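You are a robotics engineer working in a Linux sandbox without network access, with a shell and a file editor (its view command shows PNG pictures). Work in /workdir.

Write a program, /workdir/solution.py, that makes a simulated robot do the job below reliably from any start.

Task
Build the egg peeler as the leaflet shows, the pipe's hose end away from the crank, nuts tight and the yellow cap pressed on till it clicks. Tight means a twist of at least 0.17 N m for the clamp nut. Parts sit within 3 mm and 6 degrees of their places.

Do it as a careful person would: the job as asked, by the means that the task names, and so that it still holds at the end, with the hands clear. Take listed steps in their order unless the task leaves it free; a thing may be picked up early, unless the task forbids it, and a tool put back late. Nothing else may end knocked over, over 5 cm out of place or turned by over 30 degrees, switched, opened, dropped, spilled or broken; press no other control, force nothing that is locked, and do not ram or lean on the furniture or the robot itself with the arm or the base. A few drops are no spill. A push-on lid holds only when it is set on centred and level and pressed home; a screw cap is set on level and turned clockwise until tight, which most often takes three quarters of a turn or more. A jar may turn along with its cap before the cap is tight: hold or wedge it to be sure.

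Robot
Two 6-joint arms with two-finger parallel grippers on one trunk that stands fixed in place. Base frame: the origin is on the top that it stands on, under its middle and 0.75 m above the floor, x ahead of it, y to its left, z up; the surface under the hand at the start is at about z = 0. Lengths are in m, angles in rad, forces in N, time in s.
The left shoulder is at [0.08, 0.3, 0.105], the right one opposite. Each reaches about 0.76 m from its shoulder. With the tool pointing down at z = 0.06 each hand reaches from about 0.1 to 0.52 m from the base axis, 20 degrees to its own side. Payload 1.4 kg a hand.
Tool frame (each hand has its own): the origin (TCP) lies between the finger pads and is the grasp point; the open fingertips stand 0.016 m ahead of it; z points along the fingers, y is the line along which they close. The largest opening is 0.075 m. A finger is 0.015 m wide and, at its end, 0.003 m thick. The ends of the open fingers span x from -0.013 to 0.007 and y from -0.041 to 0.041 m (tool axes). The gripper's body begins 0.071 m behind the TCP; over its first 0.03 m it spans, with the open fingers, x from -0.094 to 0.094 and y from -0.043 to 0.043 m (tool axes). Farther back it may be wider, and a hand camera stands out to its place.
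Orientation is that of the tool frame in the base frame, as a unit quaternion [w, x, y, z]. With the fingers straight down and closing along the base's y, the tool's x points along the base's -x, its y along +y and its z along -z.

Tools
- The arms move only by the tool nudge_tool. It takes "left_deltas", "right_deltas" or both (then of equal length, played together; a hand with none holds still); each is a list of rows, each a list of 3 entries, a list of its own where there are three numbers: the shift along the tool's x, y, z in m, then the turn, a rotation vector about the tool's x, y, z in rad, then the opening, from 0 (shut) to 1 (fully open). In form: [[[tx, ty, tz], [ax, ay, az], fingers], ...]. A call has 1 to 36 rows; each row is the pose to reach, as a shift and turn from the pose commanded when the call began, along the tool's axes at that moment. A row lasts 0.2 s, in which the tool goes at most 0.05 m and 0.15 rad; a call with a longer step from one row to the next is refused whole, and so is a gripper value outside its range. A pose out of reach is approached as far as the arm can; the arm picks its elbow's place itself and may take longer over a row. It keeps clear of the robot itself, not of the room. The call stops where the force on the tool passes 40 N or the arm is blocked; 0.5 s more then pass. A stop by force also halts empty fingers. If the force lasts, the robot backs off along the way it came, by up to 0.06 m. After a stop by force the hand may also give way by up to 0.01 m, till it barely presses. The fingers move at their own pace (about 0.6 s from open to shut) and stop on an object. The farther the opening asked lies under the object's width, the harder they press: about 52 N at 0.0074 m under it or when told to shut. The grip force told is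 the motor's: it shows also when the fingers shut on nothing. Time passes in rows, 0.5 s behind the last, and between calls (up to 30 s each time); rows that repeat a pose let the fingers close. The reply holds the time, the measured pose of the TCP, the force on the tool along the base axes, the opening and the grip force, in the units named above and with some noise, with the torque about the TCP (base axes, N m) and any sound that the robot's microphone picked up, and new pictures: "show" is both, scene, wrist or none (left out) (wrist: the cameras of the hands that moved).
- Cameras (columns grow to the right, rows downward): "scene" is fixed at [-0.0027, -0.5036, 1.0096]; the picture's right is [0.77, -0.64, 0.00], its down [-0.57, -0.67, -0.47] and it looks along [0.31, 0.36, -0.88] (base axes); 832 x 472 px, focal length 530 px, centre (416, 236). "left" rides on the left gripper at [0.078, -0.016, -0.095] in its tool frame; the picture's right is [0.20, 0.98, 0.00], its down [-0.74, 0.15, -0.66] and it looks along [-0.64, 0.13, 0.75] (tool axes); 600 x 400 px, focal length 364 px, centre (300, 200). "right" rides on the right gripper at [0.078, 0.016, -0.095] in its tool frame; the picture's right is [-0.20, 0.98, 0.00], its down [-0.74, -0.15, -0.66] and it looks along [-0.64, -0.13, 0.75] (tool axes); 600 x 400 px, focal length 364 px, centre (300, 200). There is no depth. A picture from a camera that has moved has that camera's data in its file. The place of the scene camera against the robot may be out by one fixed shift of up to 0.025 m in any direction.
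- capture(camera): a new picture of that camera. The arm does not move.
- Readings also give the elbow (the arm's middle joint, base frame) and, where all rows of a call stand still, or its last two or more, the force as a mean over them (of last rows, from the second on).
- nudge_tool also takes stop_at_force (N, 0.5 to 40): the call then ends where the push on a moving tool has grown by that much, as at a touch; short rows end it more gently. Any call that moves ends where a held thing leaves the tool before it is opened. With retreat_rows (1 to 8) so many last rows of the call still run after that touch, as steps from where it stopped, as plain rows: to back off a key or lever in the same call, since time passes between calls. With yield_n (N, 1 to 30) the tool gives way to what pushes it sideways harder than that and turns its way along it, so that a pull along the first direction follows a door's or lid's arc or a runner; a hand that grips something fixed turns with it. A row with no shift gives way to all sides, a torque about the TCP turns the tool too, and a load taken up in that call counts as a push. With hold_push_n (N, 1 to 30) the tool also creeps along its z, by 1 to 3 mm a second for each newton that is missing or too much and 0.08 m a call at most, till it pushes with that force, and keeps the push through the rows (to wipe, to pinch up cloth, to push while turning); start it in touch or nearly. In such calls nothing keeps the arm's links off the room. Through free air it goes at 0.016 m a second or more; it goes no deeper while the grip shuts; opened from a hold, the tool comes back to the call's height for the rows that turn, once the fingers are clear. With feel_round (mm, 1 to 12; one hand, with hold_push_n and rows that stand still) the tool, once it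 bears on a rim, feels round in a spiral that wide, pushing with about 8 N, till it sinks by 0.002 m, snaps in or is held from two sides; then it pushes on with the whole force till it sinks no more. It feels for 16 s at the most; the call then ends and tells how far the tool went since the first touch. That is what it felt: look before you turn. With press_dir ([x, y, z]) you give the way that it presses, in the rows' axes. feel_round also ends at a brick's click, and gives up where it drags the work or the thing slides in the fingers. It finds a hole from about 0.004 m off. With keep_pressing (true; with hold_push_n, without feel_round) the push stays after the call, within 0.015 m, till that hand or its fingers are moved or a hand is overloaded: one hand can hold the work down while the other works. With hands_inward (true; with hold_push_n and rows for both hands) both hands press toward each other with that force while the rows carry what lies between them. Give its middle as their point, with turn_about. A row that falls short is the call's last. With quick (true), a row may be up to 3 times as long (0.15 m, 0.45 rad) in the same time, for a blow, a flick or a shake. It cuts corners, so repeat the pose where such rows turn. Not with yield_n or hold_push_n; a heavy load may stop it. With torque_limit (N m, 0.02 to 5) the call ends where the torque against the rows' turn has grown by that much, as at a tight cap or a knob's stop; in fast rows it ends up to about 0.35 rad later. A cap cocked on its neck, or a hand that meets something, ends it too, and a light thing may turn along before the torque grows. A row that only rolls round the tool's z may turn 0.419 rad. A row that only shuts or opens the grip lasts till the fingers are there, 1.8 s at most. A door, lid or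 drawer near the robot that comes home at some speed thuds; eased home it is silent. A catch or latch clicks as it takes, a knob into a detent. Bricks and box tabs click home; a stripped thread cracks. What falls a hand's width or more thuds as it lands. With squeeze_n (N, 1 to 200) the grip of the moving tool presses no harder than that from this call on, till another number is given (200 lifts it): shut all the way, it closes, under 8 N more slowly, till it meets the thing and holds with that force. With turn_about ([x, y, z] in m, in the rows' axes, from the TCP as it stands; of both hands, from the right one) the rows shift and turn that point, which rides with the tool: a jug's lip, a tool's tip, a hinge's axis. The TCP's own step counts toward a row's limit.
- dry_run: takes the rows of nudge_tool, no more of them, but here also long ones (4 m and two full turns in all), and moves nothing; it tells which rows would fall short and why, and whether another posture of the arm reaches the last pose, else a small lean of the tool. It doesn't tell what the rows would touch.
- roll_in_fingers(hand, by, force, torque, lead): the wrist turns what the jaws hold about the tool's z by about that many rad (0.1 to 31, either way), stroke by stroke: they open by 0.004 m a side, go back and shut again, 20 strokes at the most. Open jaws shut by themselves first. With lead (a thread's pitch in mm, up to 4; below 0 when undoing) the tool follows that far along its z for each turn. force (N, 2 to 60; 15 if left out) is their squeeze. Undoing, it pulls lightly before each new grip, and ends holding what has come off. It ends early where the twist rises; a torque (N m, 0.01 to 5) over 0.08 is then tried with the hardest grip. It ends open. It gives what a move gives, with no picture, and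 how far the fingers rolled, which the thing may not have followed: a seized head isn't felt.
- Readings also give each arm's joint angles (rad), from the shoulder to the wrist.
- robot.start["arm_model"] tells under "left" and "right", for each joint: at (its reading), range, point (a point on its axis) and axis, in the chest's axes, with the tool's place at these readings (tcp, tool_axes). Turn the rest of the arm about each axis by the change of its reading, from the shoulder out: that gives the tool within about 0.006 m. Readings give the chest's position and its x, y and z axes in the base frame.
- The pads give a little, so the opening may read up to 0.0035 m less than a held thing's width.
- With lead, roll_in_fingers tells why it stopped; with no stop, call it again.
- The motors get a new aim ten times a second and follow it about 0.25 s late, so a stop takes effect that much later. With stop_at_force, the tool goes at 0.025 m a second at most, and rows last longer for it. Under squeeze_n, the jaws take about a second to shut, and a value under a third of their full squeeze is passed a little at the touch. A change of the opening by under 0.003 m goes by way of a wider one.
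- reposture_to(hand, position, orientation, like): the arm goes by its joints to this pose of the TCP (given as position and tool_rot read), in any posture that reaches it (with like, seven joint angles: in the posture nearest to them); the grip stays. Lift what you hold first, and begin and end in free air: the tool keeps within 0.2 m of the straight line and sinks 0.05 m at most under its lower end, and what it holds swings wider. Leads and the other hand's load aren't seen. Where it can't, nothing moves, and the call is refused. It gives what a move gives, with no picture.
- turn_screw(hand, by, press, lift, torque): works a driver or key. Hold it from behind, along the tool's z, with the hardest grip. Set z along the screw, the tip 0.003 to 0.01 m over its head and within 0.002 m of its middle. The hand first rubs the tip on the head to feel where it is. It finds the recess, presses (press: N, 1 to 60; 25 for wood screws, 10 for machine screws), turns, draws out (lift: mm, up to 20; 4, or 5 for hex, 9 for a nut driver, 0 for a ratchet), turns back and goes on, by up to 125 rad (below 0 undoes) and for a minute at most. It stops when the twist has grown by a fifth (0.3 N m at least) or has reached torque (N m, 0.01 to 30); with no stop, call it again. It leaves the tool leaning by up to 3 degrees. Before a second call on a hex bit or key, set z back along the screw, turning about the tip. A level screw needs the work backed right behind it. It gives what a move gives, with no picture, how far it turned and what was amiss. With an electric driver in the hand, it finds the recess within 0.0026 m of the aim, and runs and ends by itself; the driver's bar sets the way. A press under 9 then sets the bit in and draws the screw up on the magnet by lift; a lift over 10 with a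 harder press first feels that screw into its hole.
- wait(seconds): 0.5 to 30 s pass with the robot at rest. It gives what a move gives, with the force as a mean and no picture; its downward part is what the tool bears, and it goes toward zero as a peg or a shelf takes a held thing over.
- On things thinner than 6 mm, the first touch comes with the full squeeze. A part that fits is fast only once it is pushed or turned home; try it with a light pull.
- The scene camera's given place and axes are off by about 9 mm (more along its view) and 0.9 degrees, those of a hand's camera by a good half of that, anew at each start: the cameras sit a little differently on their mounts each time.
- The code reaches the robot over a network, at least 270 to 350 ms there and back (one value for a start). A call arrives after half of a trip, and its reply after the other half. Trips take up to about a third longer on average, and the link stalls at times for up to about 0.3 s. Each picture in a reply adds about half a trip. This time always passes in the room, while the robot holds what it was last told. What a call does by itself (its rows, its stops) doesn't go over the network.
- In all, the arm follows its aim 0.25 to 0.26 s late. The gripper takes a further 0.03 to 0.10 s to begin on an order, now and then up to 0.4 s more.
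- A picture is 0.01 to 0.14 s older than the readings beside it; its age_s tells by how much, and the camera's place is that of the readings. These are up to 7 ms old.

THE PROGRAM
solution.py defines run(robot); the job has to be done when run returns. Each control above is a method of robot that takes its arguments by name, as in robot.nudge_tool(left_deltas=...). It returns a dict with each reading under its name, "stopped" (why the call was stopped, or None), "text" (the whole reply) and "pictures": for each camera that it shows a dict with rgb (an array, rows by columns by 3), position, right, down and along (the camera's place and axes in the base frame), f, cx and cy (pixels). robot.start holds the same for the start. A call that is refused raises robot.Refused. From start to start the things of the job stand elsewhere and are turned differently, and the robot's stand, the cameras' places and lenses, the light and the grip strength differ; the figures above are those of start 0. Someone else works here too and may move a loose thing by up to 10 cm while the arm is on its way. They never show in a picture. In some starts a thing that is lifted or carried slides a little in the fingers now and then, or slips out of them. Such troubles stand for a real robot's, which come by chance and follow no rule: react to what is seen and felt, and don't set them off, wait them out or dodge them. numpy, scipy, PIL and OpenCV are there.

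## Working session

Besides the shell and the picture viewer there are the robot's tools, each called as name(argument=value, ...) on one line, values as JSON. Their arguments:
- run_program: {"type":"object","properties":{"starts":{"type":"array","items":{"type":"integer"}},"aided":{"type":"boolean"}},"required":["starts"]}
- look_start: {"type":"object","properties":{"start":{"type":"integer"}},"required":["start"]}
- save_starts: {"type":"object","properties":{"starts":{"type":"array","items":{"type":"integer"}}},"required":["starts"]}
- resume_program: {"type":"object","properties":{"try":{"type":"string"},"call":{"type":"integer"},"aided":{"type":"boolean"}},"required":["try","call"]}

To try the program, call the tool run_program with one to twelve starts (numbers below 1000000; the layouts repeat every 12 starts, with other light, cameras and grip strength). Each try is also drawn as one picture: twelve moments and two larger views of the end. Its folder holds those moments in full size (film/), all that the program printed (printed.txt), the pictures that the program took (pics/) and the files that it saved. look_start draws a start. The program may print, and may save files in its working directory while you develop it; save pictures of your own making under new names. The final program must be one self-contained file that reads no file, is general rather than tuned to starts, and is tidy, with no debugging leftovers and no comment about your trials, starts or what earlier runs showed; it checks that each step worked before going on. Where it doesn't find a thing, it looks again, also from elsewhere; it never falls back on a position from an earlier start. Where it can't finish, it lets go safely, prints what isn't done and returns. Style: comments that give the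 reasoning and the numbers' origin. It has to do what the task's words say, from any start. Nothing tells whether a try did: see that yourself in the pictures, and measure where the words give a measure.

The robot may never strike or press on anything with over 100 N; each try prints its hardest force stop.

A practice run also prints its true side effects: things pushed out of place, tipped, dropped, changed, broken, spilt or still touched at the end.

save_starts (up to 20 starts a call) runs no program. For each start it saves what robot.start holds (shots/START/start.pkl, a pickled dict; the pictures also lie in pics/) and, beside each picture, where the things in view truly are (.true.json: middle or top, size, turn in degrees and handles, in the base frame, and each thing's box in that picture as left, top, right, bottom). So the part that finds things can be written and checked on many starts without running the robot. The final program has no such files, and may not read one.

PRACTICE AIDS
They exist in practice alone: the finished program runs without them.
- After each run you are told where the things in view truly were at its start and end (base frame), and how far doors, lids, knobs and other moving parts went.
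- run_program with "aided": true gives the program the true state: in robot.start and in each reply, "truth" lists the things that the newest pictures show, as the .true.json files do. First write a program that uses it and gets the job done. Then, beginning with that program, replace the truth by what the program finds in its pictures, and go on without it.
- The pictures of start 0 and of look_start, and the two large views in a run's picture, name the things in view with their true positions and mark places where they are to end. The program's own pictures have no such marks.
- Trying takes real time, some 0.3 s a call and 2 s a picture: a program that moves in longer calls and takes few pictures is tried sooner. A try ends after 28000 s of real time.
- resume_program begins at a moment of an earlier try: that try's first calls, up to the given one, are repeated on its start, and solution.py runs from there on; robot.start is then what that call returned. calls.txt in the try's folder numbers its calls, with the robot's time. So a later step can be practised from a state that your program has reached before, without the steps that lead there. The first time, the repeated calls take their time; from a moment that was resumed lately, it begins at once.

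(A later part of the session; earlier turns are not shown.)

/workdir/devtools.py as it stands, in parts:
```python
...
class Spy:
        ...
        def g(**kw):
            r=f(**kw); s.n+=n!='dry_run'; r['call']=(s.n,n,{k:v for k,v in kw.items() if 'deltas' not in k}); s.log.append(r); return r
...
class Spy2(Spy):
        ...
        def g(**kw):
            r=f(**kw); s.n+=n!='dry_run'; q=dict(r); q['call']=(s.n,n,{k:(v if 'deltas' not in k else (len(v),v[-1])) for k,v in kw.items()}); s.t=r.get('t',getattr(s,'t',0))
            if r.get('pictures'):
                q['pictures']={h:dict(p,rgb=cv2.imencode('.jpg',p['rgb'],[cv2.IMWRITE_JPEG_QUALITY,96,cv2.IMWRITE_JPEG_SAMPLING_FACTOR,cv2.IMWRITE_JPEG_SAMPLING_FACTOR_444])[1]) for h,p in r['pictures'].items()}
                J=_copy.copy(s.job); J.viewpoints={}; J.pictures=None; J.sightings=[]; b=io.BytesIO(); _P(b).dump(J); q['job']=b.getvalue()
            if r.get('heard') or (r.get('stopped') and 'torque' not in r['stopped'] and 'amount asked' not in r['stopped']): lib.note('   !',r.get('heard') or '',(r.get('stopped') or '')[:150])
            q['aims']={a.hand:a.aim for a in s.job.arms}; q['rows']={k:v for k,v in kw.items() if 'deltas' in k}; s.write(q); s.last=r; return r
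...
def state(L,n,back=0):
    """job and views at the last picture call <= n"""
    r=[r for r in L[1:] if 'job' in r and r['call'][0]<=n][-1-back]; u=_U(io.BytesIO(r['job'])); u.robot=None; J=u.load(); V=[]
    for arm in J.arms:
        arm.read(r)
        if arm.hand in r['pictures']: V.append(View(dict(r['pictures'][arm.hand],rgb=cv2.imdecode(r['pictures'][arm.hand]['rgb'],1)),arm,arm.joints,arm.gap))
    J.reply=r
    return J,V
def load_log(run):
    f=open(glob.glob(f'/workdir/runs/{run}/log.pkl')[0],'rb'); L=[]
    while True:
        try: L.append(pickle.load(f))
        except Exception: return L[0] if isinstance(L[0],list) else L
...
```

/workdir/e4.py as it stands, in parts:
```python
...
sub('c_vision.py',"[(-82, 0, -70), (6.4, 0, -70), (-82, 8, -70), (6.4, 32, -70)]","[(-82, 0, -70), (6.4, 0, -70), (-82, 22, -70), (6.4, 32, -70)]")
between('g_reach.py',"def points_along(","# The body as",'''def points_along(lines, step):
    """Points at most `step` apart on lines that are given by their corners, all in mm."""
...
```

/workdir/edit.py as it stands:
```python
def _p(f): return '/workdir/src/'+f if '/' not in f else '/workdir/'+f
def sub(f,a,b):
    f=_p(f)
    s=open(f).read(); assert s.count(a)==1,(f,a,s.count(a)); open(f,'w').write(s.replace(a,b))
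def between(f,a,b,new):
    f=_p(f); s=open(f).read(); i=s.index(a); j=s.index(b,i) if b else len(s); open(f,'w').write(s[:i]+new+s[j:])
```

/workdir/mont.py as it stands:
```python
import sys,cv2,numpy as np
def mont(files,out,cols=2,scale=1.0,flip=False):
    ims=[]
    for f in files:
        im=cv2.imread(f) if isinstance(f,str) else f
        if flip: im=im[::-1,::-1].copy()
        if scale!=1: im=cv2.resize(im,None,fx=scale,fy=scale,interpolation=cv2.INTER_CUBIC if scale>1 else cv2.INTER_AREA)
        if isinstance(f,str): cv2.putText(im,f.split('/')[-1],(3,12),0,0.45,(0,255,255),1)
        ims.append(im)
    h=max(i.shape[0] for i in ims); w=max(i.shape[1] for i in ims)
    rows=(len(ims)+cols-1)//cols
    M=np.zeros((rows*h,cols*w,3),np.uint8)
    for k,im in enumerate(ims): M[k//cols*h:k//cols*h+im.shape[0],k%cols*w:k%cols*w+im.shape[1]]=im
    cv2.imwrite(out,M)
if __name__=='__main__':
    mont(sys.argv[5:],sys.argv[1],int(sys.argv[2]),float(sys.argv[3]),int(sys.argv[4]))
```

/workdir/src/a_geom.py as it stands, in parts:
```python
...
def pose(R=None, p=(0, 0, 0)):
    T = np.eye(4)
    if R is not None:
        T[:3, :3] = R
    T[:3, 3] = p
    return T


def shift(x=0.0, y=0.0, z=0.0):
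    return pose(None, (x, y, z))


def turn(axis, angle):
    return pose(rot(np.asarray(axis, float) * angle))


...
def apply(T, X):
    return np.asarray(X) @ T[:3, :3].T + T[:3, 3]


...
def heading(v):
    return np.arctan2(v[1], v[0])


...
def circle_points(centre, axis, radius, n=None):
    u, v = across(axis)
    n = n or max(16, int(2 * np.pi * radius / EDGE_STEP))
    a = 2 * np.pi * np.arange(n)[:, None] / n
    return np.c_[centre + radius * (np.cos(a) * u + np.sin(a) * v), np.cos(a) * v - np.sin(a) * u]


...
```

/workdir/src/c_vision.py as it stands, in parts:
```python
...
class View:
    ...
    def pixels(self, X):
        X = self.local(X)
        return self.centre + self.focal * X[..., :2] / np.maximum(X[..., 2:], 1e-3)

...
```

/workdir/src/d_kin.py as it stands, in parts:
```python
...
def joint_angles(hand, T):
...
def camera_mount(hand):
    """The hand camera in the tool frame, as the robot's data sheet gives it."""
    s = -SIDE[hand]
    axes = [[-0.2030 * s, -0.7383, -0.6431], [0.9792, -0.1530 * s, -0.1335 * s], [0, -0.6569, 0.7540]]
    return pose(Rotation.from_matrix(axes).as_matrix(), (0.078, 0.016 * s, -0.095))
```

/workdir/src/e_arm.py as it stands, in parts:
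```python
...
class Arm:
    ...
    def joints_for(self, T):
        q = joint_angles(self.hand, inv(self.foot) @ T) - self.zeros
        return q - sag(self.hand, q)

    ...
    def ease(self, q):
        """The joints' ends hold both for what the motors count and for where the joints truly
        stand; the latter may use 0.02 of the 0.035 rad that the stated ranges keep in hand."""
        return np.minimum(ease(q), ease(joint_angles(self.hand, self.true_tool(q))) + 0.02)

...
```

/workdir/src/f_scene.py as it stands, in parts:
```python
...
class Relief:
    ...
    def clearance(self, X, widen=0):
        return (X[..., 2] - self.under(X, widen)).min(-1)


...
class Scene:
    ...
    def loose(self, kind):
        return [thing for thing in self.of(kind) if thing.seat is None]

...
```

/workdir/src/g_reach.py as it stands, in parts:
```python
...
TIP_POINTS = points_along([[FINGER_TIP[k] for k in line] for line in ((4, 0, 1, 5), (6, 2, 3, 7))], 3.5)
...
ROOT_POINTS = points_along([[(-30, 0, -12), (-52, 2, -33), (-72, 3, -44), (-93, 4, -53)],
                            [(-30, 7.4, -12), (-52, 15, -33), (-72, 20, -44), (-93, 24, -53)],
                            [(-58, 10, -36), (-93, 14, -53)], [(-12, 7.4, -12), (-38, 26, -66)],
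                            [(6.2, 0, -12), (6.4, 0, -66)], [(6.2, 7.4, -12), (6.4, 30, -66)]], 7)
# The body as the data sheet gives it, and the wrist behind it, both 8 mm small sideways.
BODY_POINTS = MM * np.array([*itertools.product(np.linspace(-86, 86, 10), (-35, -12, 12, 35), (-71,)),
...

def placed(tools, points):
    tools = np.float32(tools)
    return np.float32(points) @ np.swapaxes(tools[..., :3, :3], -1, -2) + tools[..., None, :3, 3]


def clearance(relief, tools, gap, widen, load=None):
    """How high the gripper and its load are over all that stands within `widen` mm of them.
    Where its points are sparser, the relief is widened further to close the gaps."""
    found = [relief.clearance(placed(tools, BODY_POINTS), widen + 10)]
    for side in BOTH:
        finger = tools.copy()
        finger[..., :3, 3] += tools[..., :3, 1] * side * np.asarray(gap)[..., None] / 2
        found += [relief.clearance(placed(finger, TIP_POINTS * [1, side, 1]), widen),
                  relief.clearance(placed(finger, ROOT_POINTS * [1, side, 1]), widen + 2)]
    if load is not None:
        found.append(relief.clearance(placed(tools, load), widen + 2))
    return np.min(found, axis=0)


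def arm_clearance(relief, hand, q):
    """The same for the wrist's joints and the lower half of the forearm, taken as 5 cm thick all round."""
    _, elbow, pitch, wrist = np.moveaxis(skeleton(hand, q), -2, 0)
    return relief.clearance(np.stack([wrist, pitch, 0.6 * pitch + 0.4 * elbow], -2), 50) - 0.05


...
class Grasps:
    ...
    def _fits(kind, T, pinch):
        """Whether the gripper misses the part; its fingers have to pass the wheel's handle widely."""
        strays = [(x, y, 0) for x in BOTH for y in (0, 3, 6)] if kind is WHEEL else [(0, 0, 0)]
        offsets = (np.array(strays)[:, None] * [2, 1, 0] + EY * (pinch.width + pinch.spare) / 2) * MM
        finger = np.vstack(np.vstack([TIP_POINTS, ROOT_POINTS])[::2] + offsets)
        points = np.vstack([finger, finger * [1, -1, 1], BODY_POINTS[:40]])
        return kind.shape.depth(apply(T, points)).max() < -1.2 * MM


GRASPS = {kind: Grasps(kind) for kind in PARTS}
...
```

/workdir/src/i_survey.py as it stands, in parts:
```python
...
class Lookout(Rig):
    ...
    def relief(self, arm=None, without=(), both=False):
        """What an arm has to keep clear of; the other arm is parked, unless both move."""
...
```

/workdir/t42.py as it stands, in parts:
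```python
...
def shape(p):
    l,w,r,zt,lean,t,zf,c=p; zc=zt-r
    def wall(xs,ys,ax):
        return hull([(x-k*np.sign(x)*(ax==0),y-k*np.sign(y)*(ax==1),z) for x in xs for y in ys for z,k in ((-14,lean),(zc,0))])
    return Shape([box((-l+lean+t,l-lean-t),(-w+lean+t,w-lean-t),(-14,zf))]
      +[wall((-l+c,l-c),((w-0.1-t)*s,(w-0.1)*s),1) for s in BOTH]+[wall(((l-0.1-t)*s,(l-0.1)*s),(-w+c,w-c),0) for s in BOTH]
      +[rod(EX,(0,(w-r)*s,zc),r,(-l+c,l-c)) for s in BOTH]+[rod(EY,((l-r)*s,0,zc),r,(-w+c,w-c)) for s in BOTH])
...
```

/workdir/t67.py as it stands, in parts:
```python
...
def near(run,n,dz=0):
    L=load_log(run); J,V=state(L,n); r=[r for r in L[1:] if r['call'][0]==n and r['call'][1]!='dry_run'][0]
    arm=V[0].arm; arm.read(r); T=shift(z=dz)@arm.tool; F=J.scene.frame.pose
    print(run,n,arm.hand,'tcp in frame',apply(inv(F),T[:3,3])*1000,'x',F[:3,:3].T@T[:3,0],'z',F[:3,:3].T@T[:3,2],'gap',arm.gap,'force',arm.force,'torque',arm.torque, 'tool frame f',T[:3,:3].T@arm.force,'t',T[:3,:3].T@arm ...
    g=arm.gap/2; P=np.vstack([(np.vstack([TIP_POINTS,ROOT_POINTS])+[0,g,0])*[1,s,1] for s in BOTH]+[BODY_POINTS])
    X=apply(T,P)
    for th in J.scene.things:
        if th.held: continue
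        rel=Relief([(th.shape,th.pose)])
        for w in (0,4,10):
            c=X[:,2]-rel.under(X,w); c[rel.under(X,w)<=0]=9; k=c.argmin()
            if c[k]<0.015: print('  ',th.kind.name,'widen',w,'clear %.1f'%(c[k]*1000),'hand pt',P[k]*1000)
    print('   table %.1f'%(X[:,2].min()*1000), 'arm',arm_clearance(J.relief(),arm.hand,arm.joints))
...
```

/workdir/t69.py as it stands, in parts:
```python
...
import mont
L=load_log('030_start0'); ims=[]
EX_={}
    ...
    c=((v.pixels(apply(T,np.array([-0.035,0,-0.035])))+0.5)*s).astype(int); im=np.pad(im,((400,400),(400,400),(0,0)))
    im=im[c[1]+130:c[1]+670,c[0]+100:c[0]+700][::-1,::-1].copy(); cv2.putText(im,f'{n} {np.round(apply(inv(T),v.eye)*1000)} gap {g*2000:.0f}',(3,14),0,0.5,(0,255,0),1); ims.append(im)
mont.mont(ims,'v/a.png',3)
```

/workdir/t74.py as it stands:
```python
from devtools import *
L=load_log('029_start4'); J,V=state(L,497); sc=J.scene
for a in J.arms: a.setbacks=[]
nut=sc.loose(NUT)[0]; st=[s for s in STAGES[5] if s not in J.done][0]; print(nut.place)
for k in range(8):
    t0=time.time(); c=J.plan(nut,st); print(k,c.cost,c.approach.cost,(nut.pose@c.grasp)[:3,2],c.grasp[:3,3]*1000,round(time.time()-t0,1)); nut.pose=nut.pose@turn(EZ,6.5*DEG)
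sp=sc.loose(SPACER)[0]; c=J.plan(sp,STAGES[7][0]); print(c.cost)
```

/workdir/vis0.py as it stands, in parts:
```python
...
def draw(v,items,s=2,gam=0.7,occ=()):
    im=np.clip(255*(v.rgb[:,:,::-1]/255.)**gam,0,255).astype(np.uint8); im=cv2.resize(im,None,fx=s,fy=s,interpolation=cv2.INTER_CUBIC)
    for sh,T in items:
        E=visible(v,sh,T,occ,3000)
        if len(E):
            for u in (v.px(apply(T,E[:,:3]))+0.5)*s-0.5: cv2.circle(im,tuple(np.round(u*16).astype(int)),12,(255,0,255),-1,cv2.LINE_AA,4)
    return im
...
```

View /workdir/v/a.png

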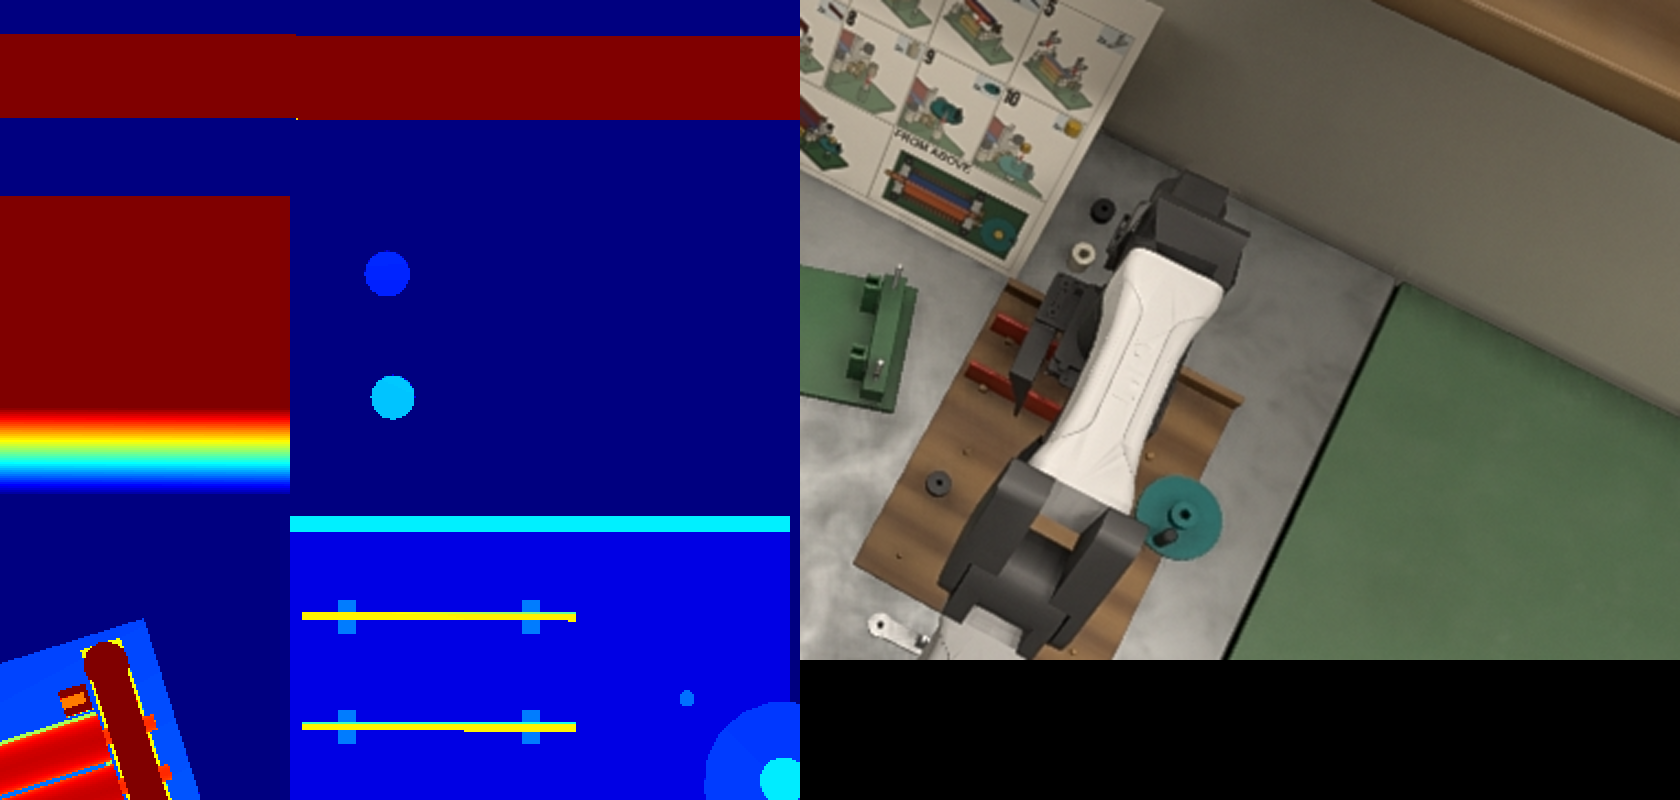

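```bash
cd /workdir && cat > t76.py <<'EOF'
from devtools import *
import mont
L=load_log('030_start0'); ims=[]
def edges(B):
    C=np.array(list(itertools.product(*B)),float); return [(C[i],C[j]) for i in range(8) for j in range(i) if (C[i]!=C[j]).sum()==1]
M=camera_mount('right')
LINES=[apply(M,np.array(e)*MM) for e in edges([(-12,12),(-12,12),(-28,-4)])]+[np.array(e)*MM for e in edges([(-92,4),(-42,42),(-80,-70)])]
LINES+=[np.array([(60,14,-122),(-16,4,-122)])*MM]+[circle_points(np.array([-44,0,z])*MM,EZ,30*MM,24)[:,:3] for z in (-100,-135,-195)]
for n in map(int,sys.argv[1:]):
    J,V=state(L,n); v=V[0]; R=J.arms[1]; T=R.tool; s=2.2
    im=draw(v,[],s,0.5)
    for P in LINES:
        u=((v.pixels(apply(T,P))+0.5)*s-0.5); cv2.polylines(im,[np.round(u*16).astype(np.int32)],False,(0,255,255),1,cv2.LINE_AA,4)
    c=((v.pixels(apply(T,np.array([0.0,0,-0.115])))+0.5)*s).astype(int); im=np.pad(im,((400,400),(400,400),(0,0)))
    im=im[c[1]+130:c[1]+670,c[0]+100:c[0]+700][::-1,::-1].copy(); cv2.putText(im,f'{n} {np.round(apply(inv(T),v.eye)*1000)}',(3,14),0,0.5,(0,255,0),1); ims.append(im)
mont.mont(ims,'v/a.png',3)
EOF
python t76.py 22 25 31 34 38 50 && echo ok
```

```text
ok
```

View /workdir/v/a.png

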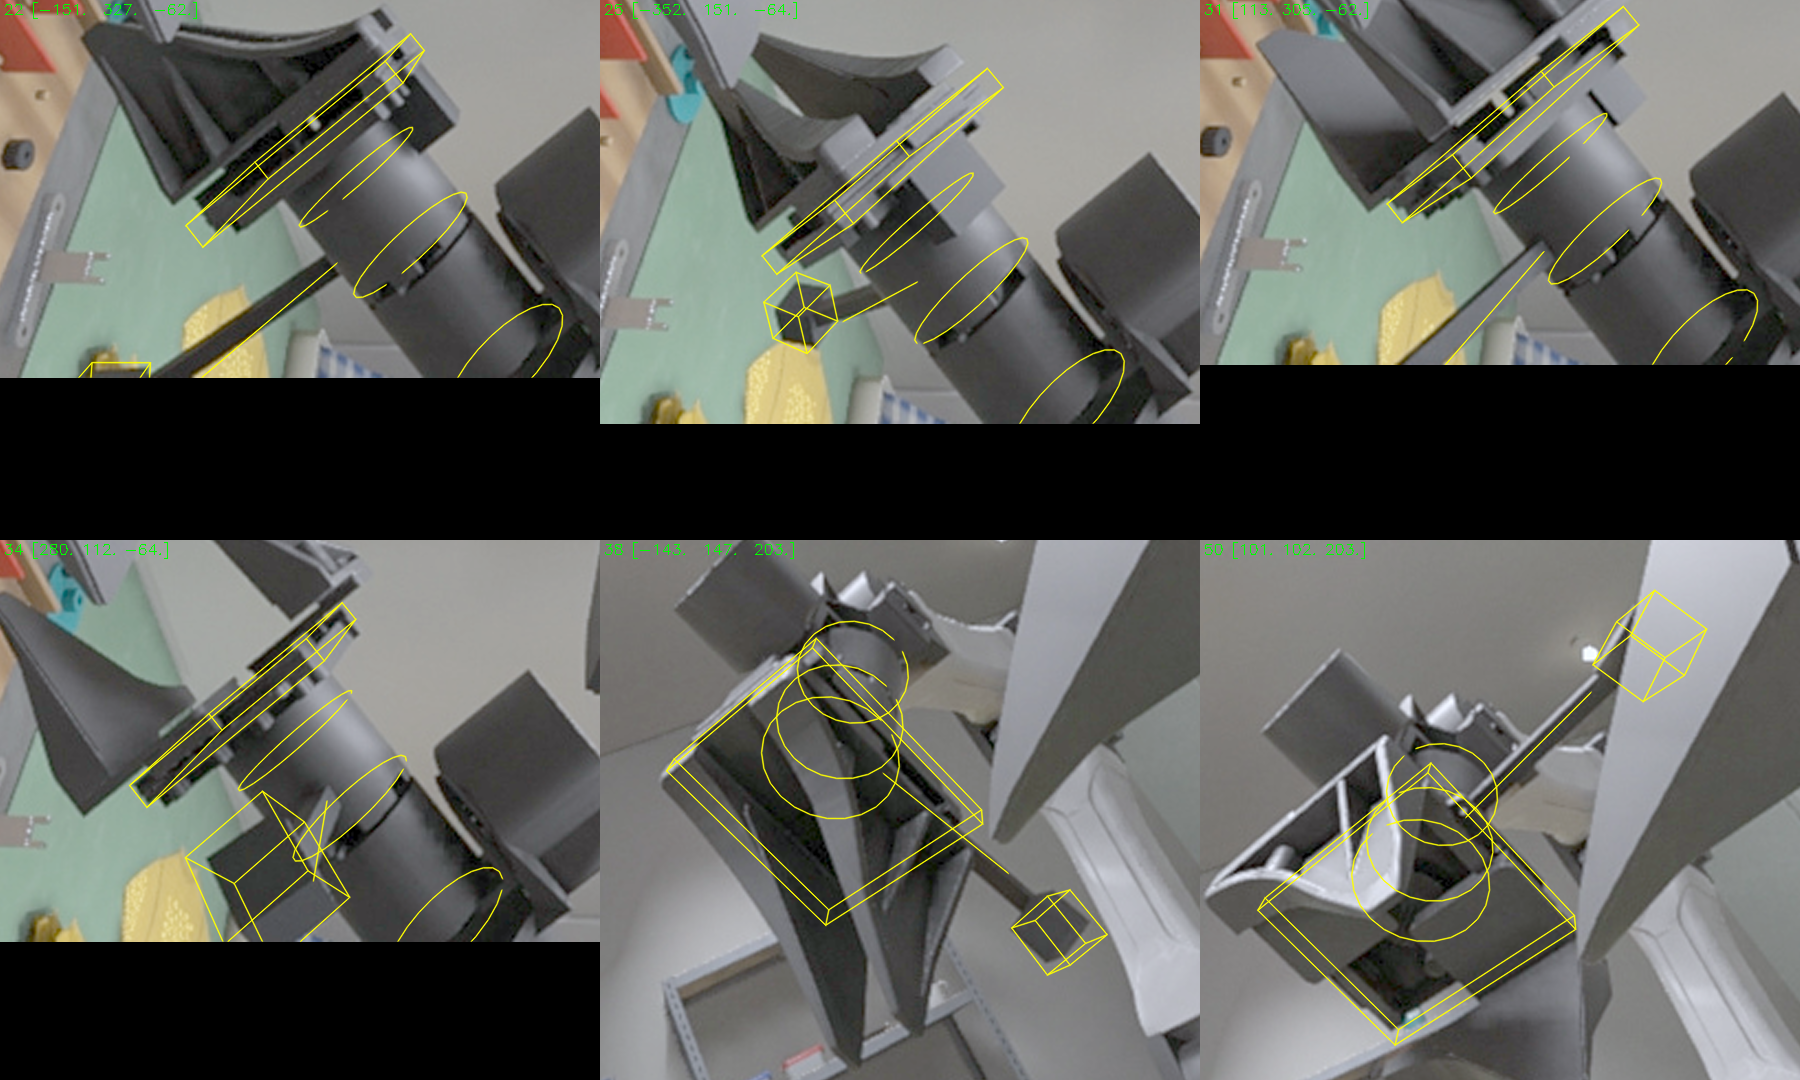

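```bash
cd /workdir && cat > e6.py <<'EOF'
from edit import *
between('g_reach.py',"# The body as the data","def placed(",'''# The plate that the fingers run on, the wrist behind it, and the camera's box on its bracket for either hand.
BODY_POINTS = np.vstack(
    [MM * np.array([*itertools.product(np.linspace(-92, 4, 7), np.linspace(-42, 42, 6), [-70]),
                    *itertools.product((-84, -44, -10), (-32, 32), (-110, -150, -195)),
                    *itertools.product((10, 28, 46, 64), (-8, 8), [-112])])]
    + [apply(camera_mount(hand), MM * np.array([*itertools.product((-12, 12), (-12, 0, 12), (-4, -28))]))
       for hand in HANDS])


''')
sub('g_reach.py',"placed(tools, BODY_POINTS), widen + 10)","placed(tools, BODY_POINTS), widen + 8)")
sub('g_reach.py',"BODY_POINTS[:40]]","BODY_POINTS]")
EOF
python e6.py; python t74.py; python -c "
from lib import *
print(len(TIP_POINTS),len(ROOT_POINTS),len(BODY_POINTS),BODY_POINTS[-12:].min(0),BODY_POINTS[-12:].max(0),{k.name:g.tools.shape[:2] for k,g in GRASPS.items()})"
```

```text
[ 0.66 -0.24  0.01]
0 inf 0 [ 1.   -0.    0.04] [-4.  0.  2.] 0.4
1 inf 0 [0.99 0.11 0.04] [-4.  0.  2.] 0.3
2 inf 0 [0.97 0.22 0.04] [-4.  0.  2.] 0.3
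3 inf 0 [0.94 0.33 0.04] [-4.  0.  2.] 0.3
4 inf 0 [0.9  0.44 0.04] [-4.  0.  2.] 0.3
5 inf 0 [0.84 0.54 0.04] [-4.  0.  2.] 0.3
6 inf 0 [0.78 0.63 0.03] [-4.  0.  2.] 0.3
7 inf 0 [0.7  0.71 0.03] [-4.  0.  2.] 0.4
1.5008881644018879
49 64 92 [ 0.07  0.   -0.12] [ 0.11  0.03 -0.09] {'shell pan': (936, 2), 'bearing block': (1734, 2), 'drive roller': (868, 24), 'idle roller': (906, 24), 'bearing clamp': (1190, 2), 'clamp nut': (432, 48), 'side guard': (1708, 4), 'spacer': (648, 48), 'crank wheel': (1585, 1), 'spindle cap': (216, 24), 'spray pipe': (1052, 24)}
```

```bash
cd /workdir && cat > t77.py <<'EOF'
from devtools import *
L=load_log('029_start4'); J,V=state(L,497); sc=J.scene; arm=J.arms[1]; arm.setbacks=[]
nut=sc.loose(NUT)[0]; print(nut.place*1000,nut.pose[2,2],arm.zeros/DEG); rel=J.relief(arm,[nut])
az=heading(nut.place-BASE['right'])
for roll in (0,20,-20,40,-40):
  for tilt in (30,35,40,45):
    T=shift(*nut.place)@turn(EZ,az+roll*DEG)@turn(EY,np.pi-tilt*DEG)@shift(PAD_MIDDLE,0,-0.008); T=T[None]; o=[]
    for up in (0,0.012):
        q=arm.joints_for(shift(z=up)@T); o+=[ease(q)[0],ease(joint_angles('right',shift(z=up)@T))[0]]
    print(roll,tilt,np.round(o,2),'bend %.2f'%(q[0,2]+FOREARM_BEND),'body %.1f all %.1f arm %.1f'%(1000*rel.clearance(placed(T,BODY_POINTS),8)[0],1000*clearance(rel,T,np.array([0.032]),0)[0],1000*arm_clearance(rel,'right',np.nan_to_num(q))[0]))
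EOF
python t77.py
```

```text
[ 662.7  -244.16    6.  ] 0.999167265168819 [-0.1   0.36  0.08  4.49  0.92 -2.15]
0 30 [ 0.23 -0.25  0.17 -1.  ] bend 0.47 body -148.5 all -148.5 arm 121.9
0 35 [0.49 0.29 0.45 0.24] bend 0.75 body -140.1 all -140.1 arm 113.9
0 40 [0.68 0.53 0.65 0.49] bend 0.95 body -119.9 all -119.9 arm 107.8
0 45 [0.84 0.71 0.82 0.68] bend 1.12 body -98.9 all -98.9 arm 100.4
20 30 [ 0.14 -1.    0.07 -1.  ] bend 0.37 body -128.6 all -157.2 arm 121.6
20 35 [0.41 0.19 0.37 0.13] bend 0.67 body -109.4 all -132.5 arm 113.6
20 40 [0.61 0.44 0.58 0.41] bend 0.88 body -91.1 all -114.0 arm 107.5
20 45 [0.77 0.63 0.75 0.61] bend 1.05 body -71.9 all -71.9 arm 100.1
-20 30 [ 0.14 -1.    0.07 -1.  ] bend 0.37 body -136.4 all -136.4 arm -30.9
-20 35 [0.42 0.19 0.38 0.13] bend 0.68 body -122.5 all -122.5 arm -8.7
-20 40 [0.61 0.44 0.58 0.41] bend 0.88 body -122.5 all -122.5 arm 10.5
-20 45 [0.77 0.63 0.75 0.61] bend 1.05 body -117.4 all -117.4 arm 26.6
40 30 [-1. -1. -1. -1.] bend nan body -114.2 all -135.6 arm 395.9
40 35 [ 0.14 -1.    0.08 -1.  ] bend 0.38 body -77.0 all -108.3 arm 116.2
40 40 [0.37 0.12 0.33 0.06] bend 0.63 body -62.3 all -85.1 arm 110.1
40 45 [0.54 0.36 0.51 0.32] bend 0.81 body -18.1 all -18.1 arm 99.5
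-40 30 [-1. -1. -1. -1.] bend nan body -148.0 all -149.7 arm 395.9
-40 35 [ 0.15 -1.    0.09 -1.  ] bend 0.39 body -138.9 all -147.3 arm -27.0
-40 40 [0.37 0.12 0.34 0.06] bend 0.64 body -140.0 all -153.3 arm -11.4
-40 45 [0.54 0.36 0.51 0.32] bend 0.81 body -136.0 all -152.8 arm 1.2
```

```bash
cd /workdir; ls; wc -l src/*.py; cat solution.py; cat t74.py; cat t77.py
```

```text
__pycache__
bench.py
cal3.pkl
cand.py
crops.py
crowd.pkl
dev.py
dev2.py
devtools.py
dims.py
dims2.py
dry2.pkl
e1.py
e2.py
e3.py
e4.py
e5.py
e6.py
edit.py
fr.pkl
fr2.pkl
kin.py
lay.py
lib.py
mock.py
mont.py
o1.txt
o2.txt
p.sh
pics
runs
shots
show.py
solution.py
src
src_old1
src_old2
src_old3
src_old4
src_old5
src_old6
src_old7
start0
summ.py
t1.py
t10.py
t11.py
t12.py
t13.py
t14.py
t15.py
t16.py
t17.py
t18.py
t19.py
t2.py
t20.py
t21.py
t22.py
t23.py
t24.py
t25.py
t26.py
t27.py
t28.py
t29.py
t3.py
t30.py
t31.py
t32.py
t33.py
t34.py
t35.py
t36.py
t37.py
t38.py
t39.py
t4.py
t40.py
t41.py
t42.py
t43.py
t44.py
t45.py
t46.py
t47.py
t48.py
t49.py
t5.py
t50.py
t51.py
t52.py
t53.py
t54.py
t55.py
t56.py
t57.py
t58.py
t59.py
t6.py
t60.py
t61.py
t62.py
t63.py
t64.py
t65.py
t66.py
t67.py
t68.py
t69.py
t7.py
t70.py
t71.py
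t72.py
t73.py
t74.py
t75.py
t76.py
t77.py
t8.py
t9.py
v
vis0.py
   249 src/a_geom.py
   170 src/b_models.py
   362 src/c_vision.py
    71 src/d_kin.py
   169 src/e_arm.py
   271 src/f_scene.py
   178 src/g_reach.py
   205 src/h_motion.py
   287 src/i_survey.py
   305 src/j_hands.py
   288 src/k_fit.py
   118 src/l_job.py
  2673 total
import sys; sys.path.insert(0,'/workdir')
from bench import *
def run(robot): portrait(robot)
from devtools import *
L=load_log('029_start4'); J,V=state(L,497); sc=J.scene
for a in J.arms: a.setbacks=[]
nut=sc.loose(NUT)[0]; st=[s for s in STAGES[5] if s not in J.done][0]; print(nut.place)
for k in range(8):
    t0=time.time(); c=J.plan(nut,st); print(k,c.cost,c.approach.cost,(nut.pose@c.grasp)[:3,2],c.grasp[:3,3]*1000,round(time.time()-t0,1)); nut.pose=nut.pose@turn(EZ,6.5*DEG)
sp=sc.loose(SPACER)[0]; c=J.plan(sp,STAGES[7][0]); print(c.cost)
from devtools import *
L=load_log('029_start4'); J,V=state(L,497); sc=J.scene; arm=J.arms[1]; arm.setbacks=[]
nut=sc.loose(NUT)[0]; print(nut.place*1000,nut.pose[2,2],arm.zeros/DEG); rel=J.relief(arm,[nut])
az=heading(nut.place-BASE['right'])
for roll in (0,20,-20,40,-40):
  for tilt in (30,35,40,45):
    T=shift(*nut.place)@turn(EZ,az+roll*DEG)@turn(EY,np.pi-tilt*DEG)@shift(PAD_MIDDLE,0,-0.008); T=T[None]; o=[]
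    for up in (0,0.012):
        q=arm.joints_for(shift(z=up)@T); o+=[ease(q)[0],ease(joint_angles('right',shift(z=up)@T))[0]]
    print(roll,tilt,np.round(o,2),'bend %.2f'%(q[0,2]+FOREARM_BEND),'body %.1f all %.1f arm %.1f'%(1000*rel.clearance(placed(T,BODY_POINTS),8)[0],1000*clearance(rel,T,np.array([0.032]),0)[0],1000*arm_clearance(rel,'right',np.nan_to_num(q))[0]))
```

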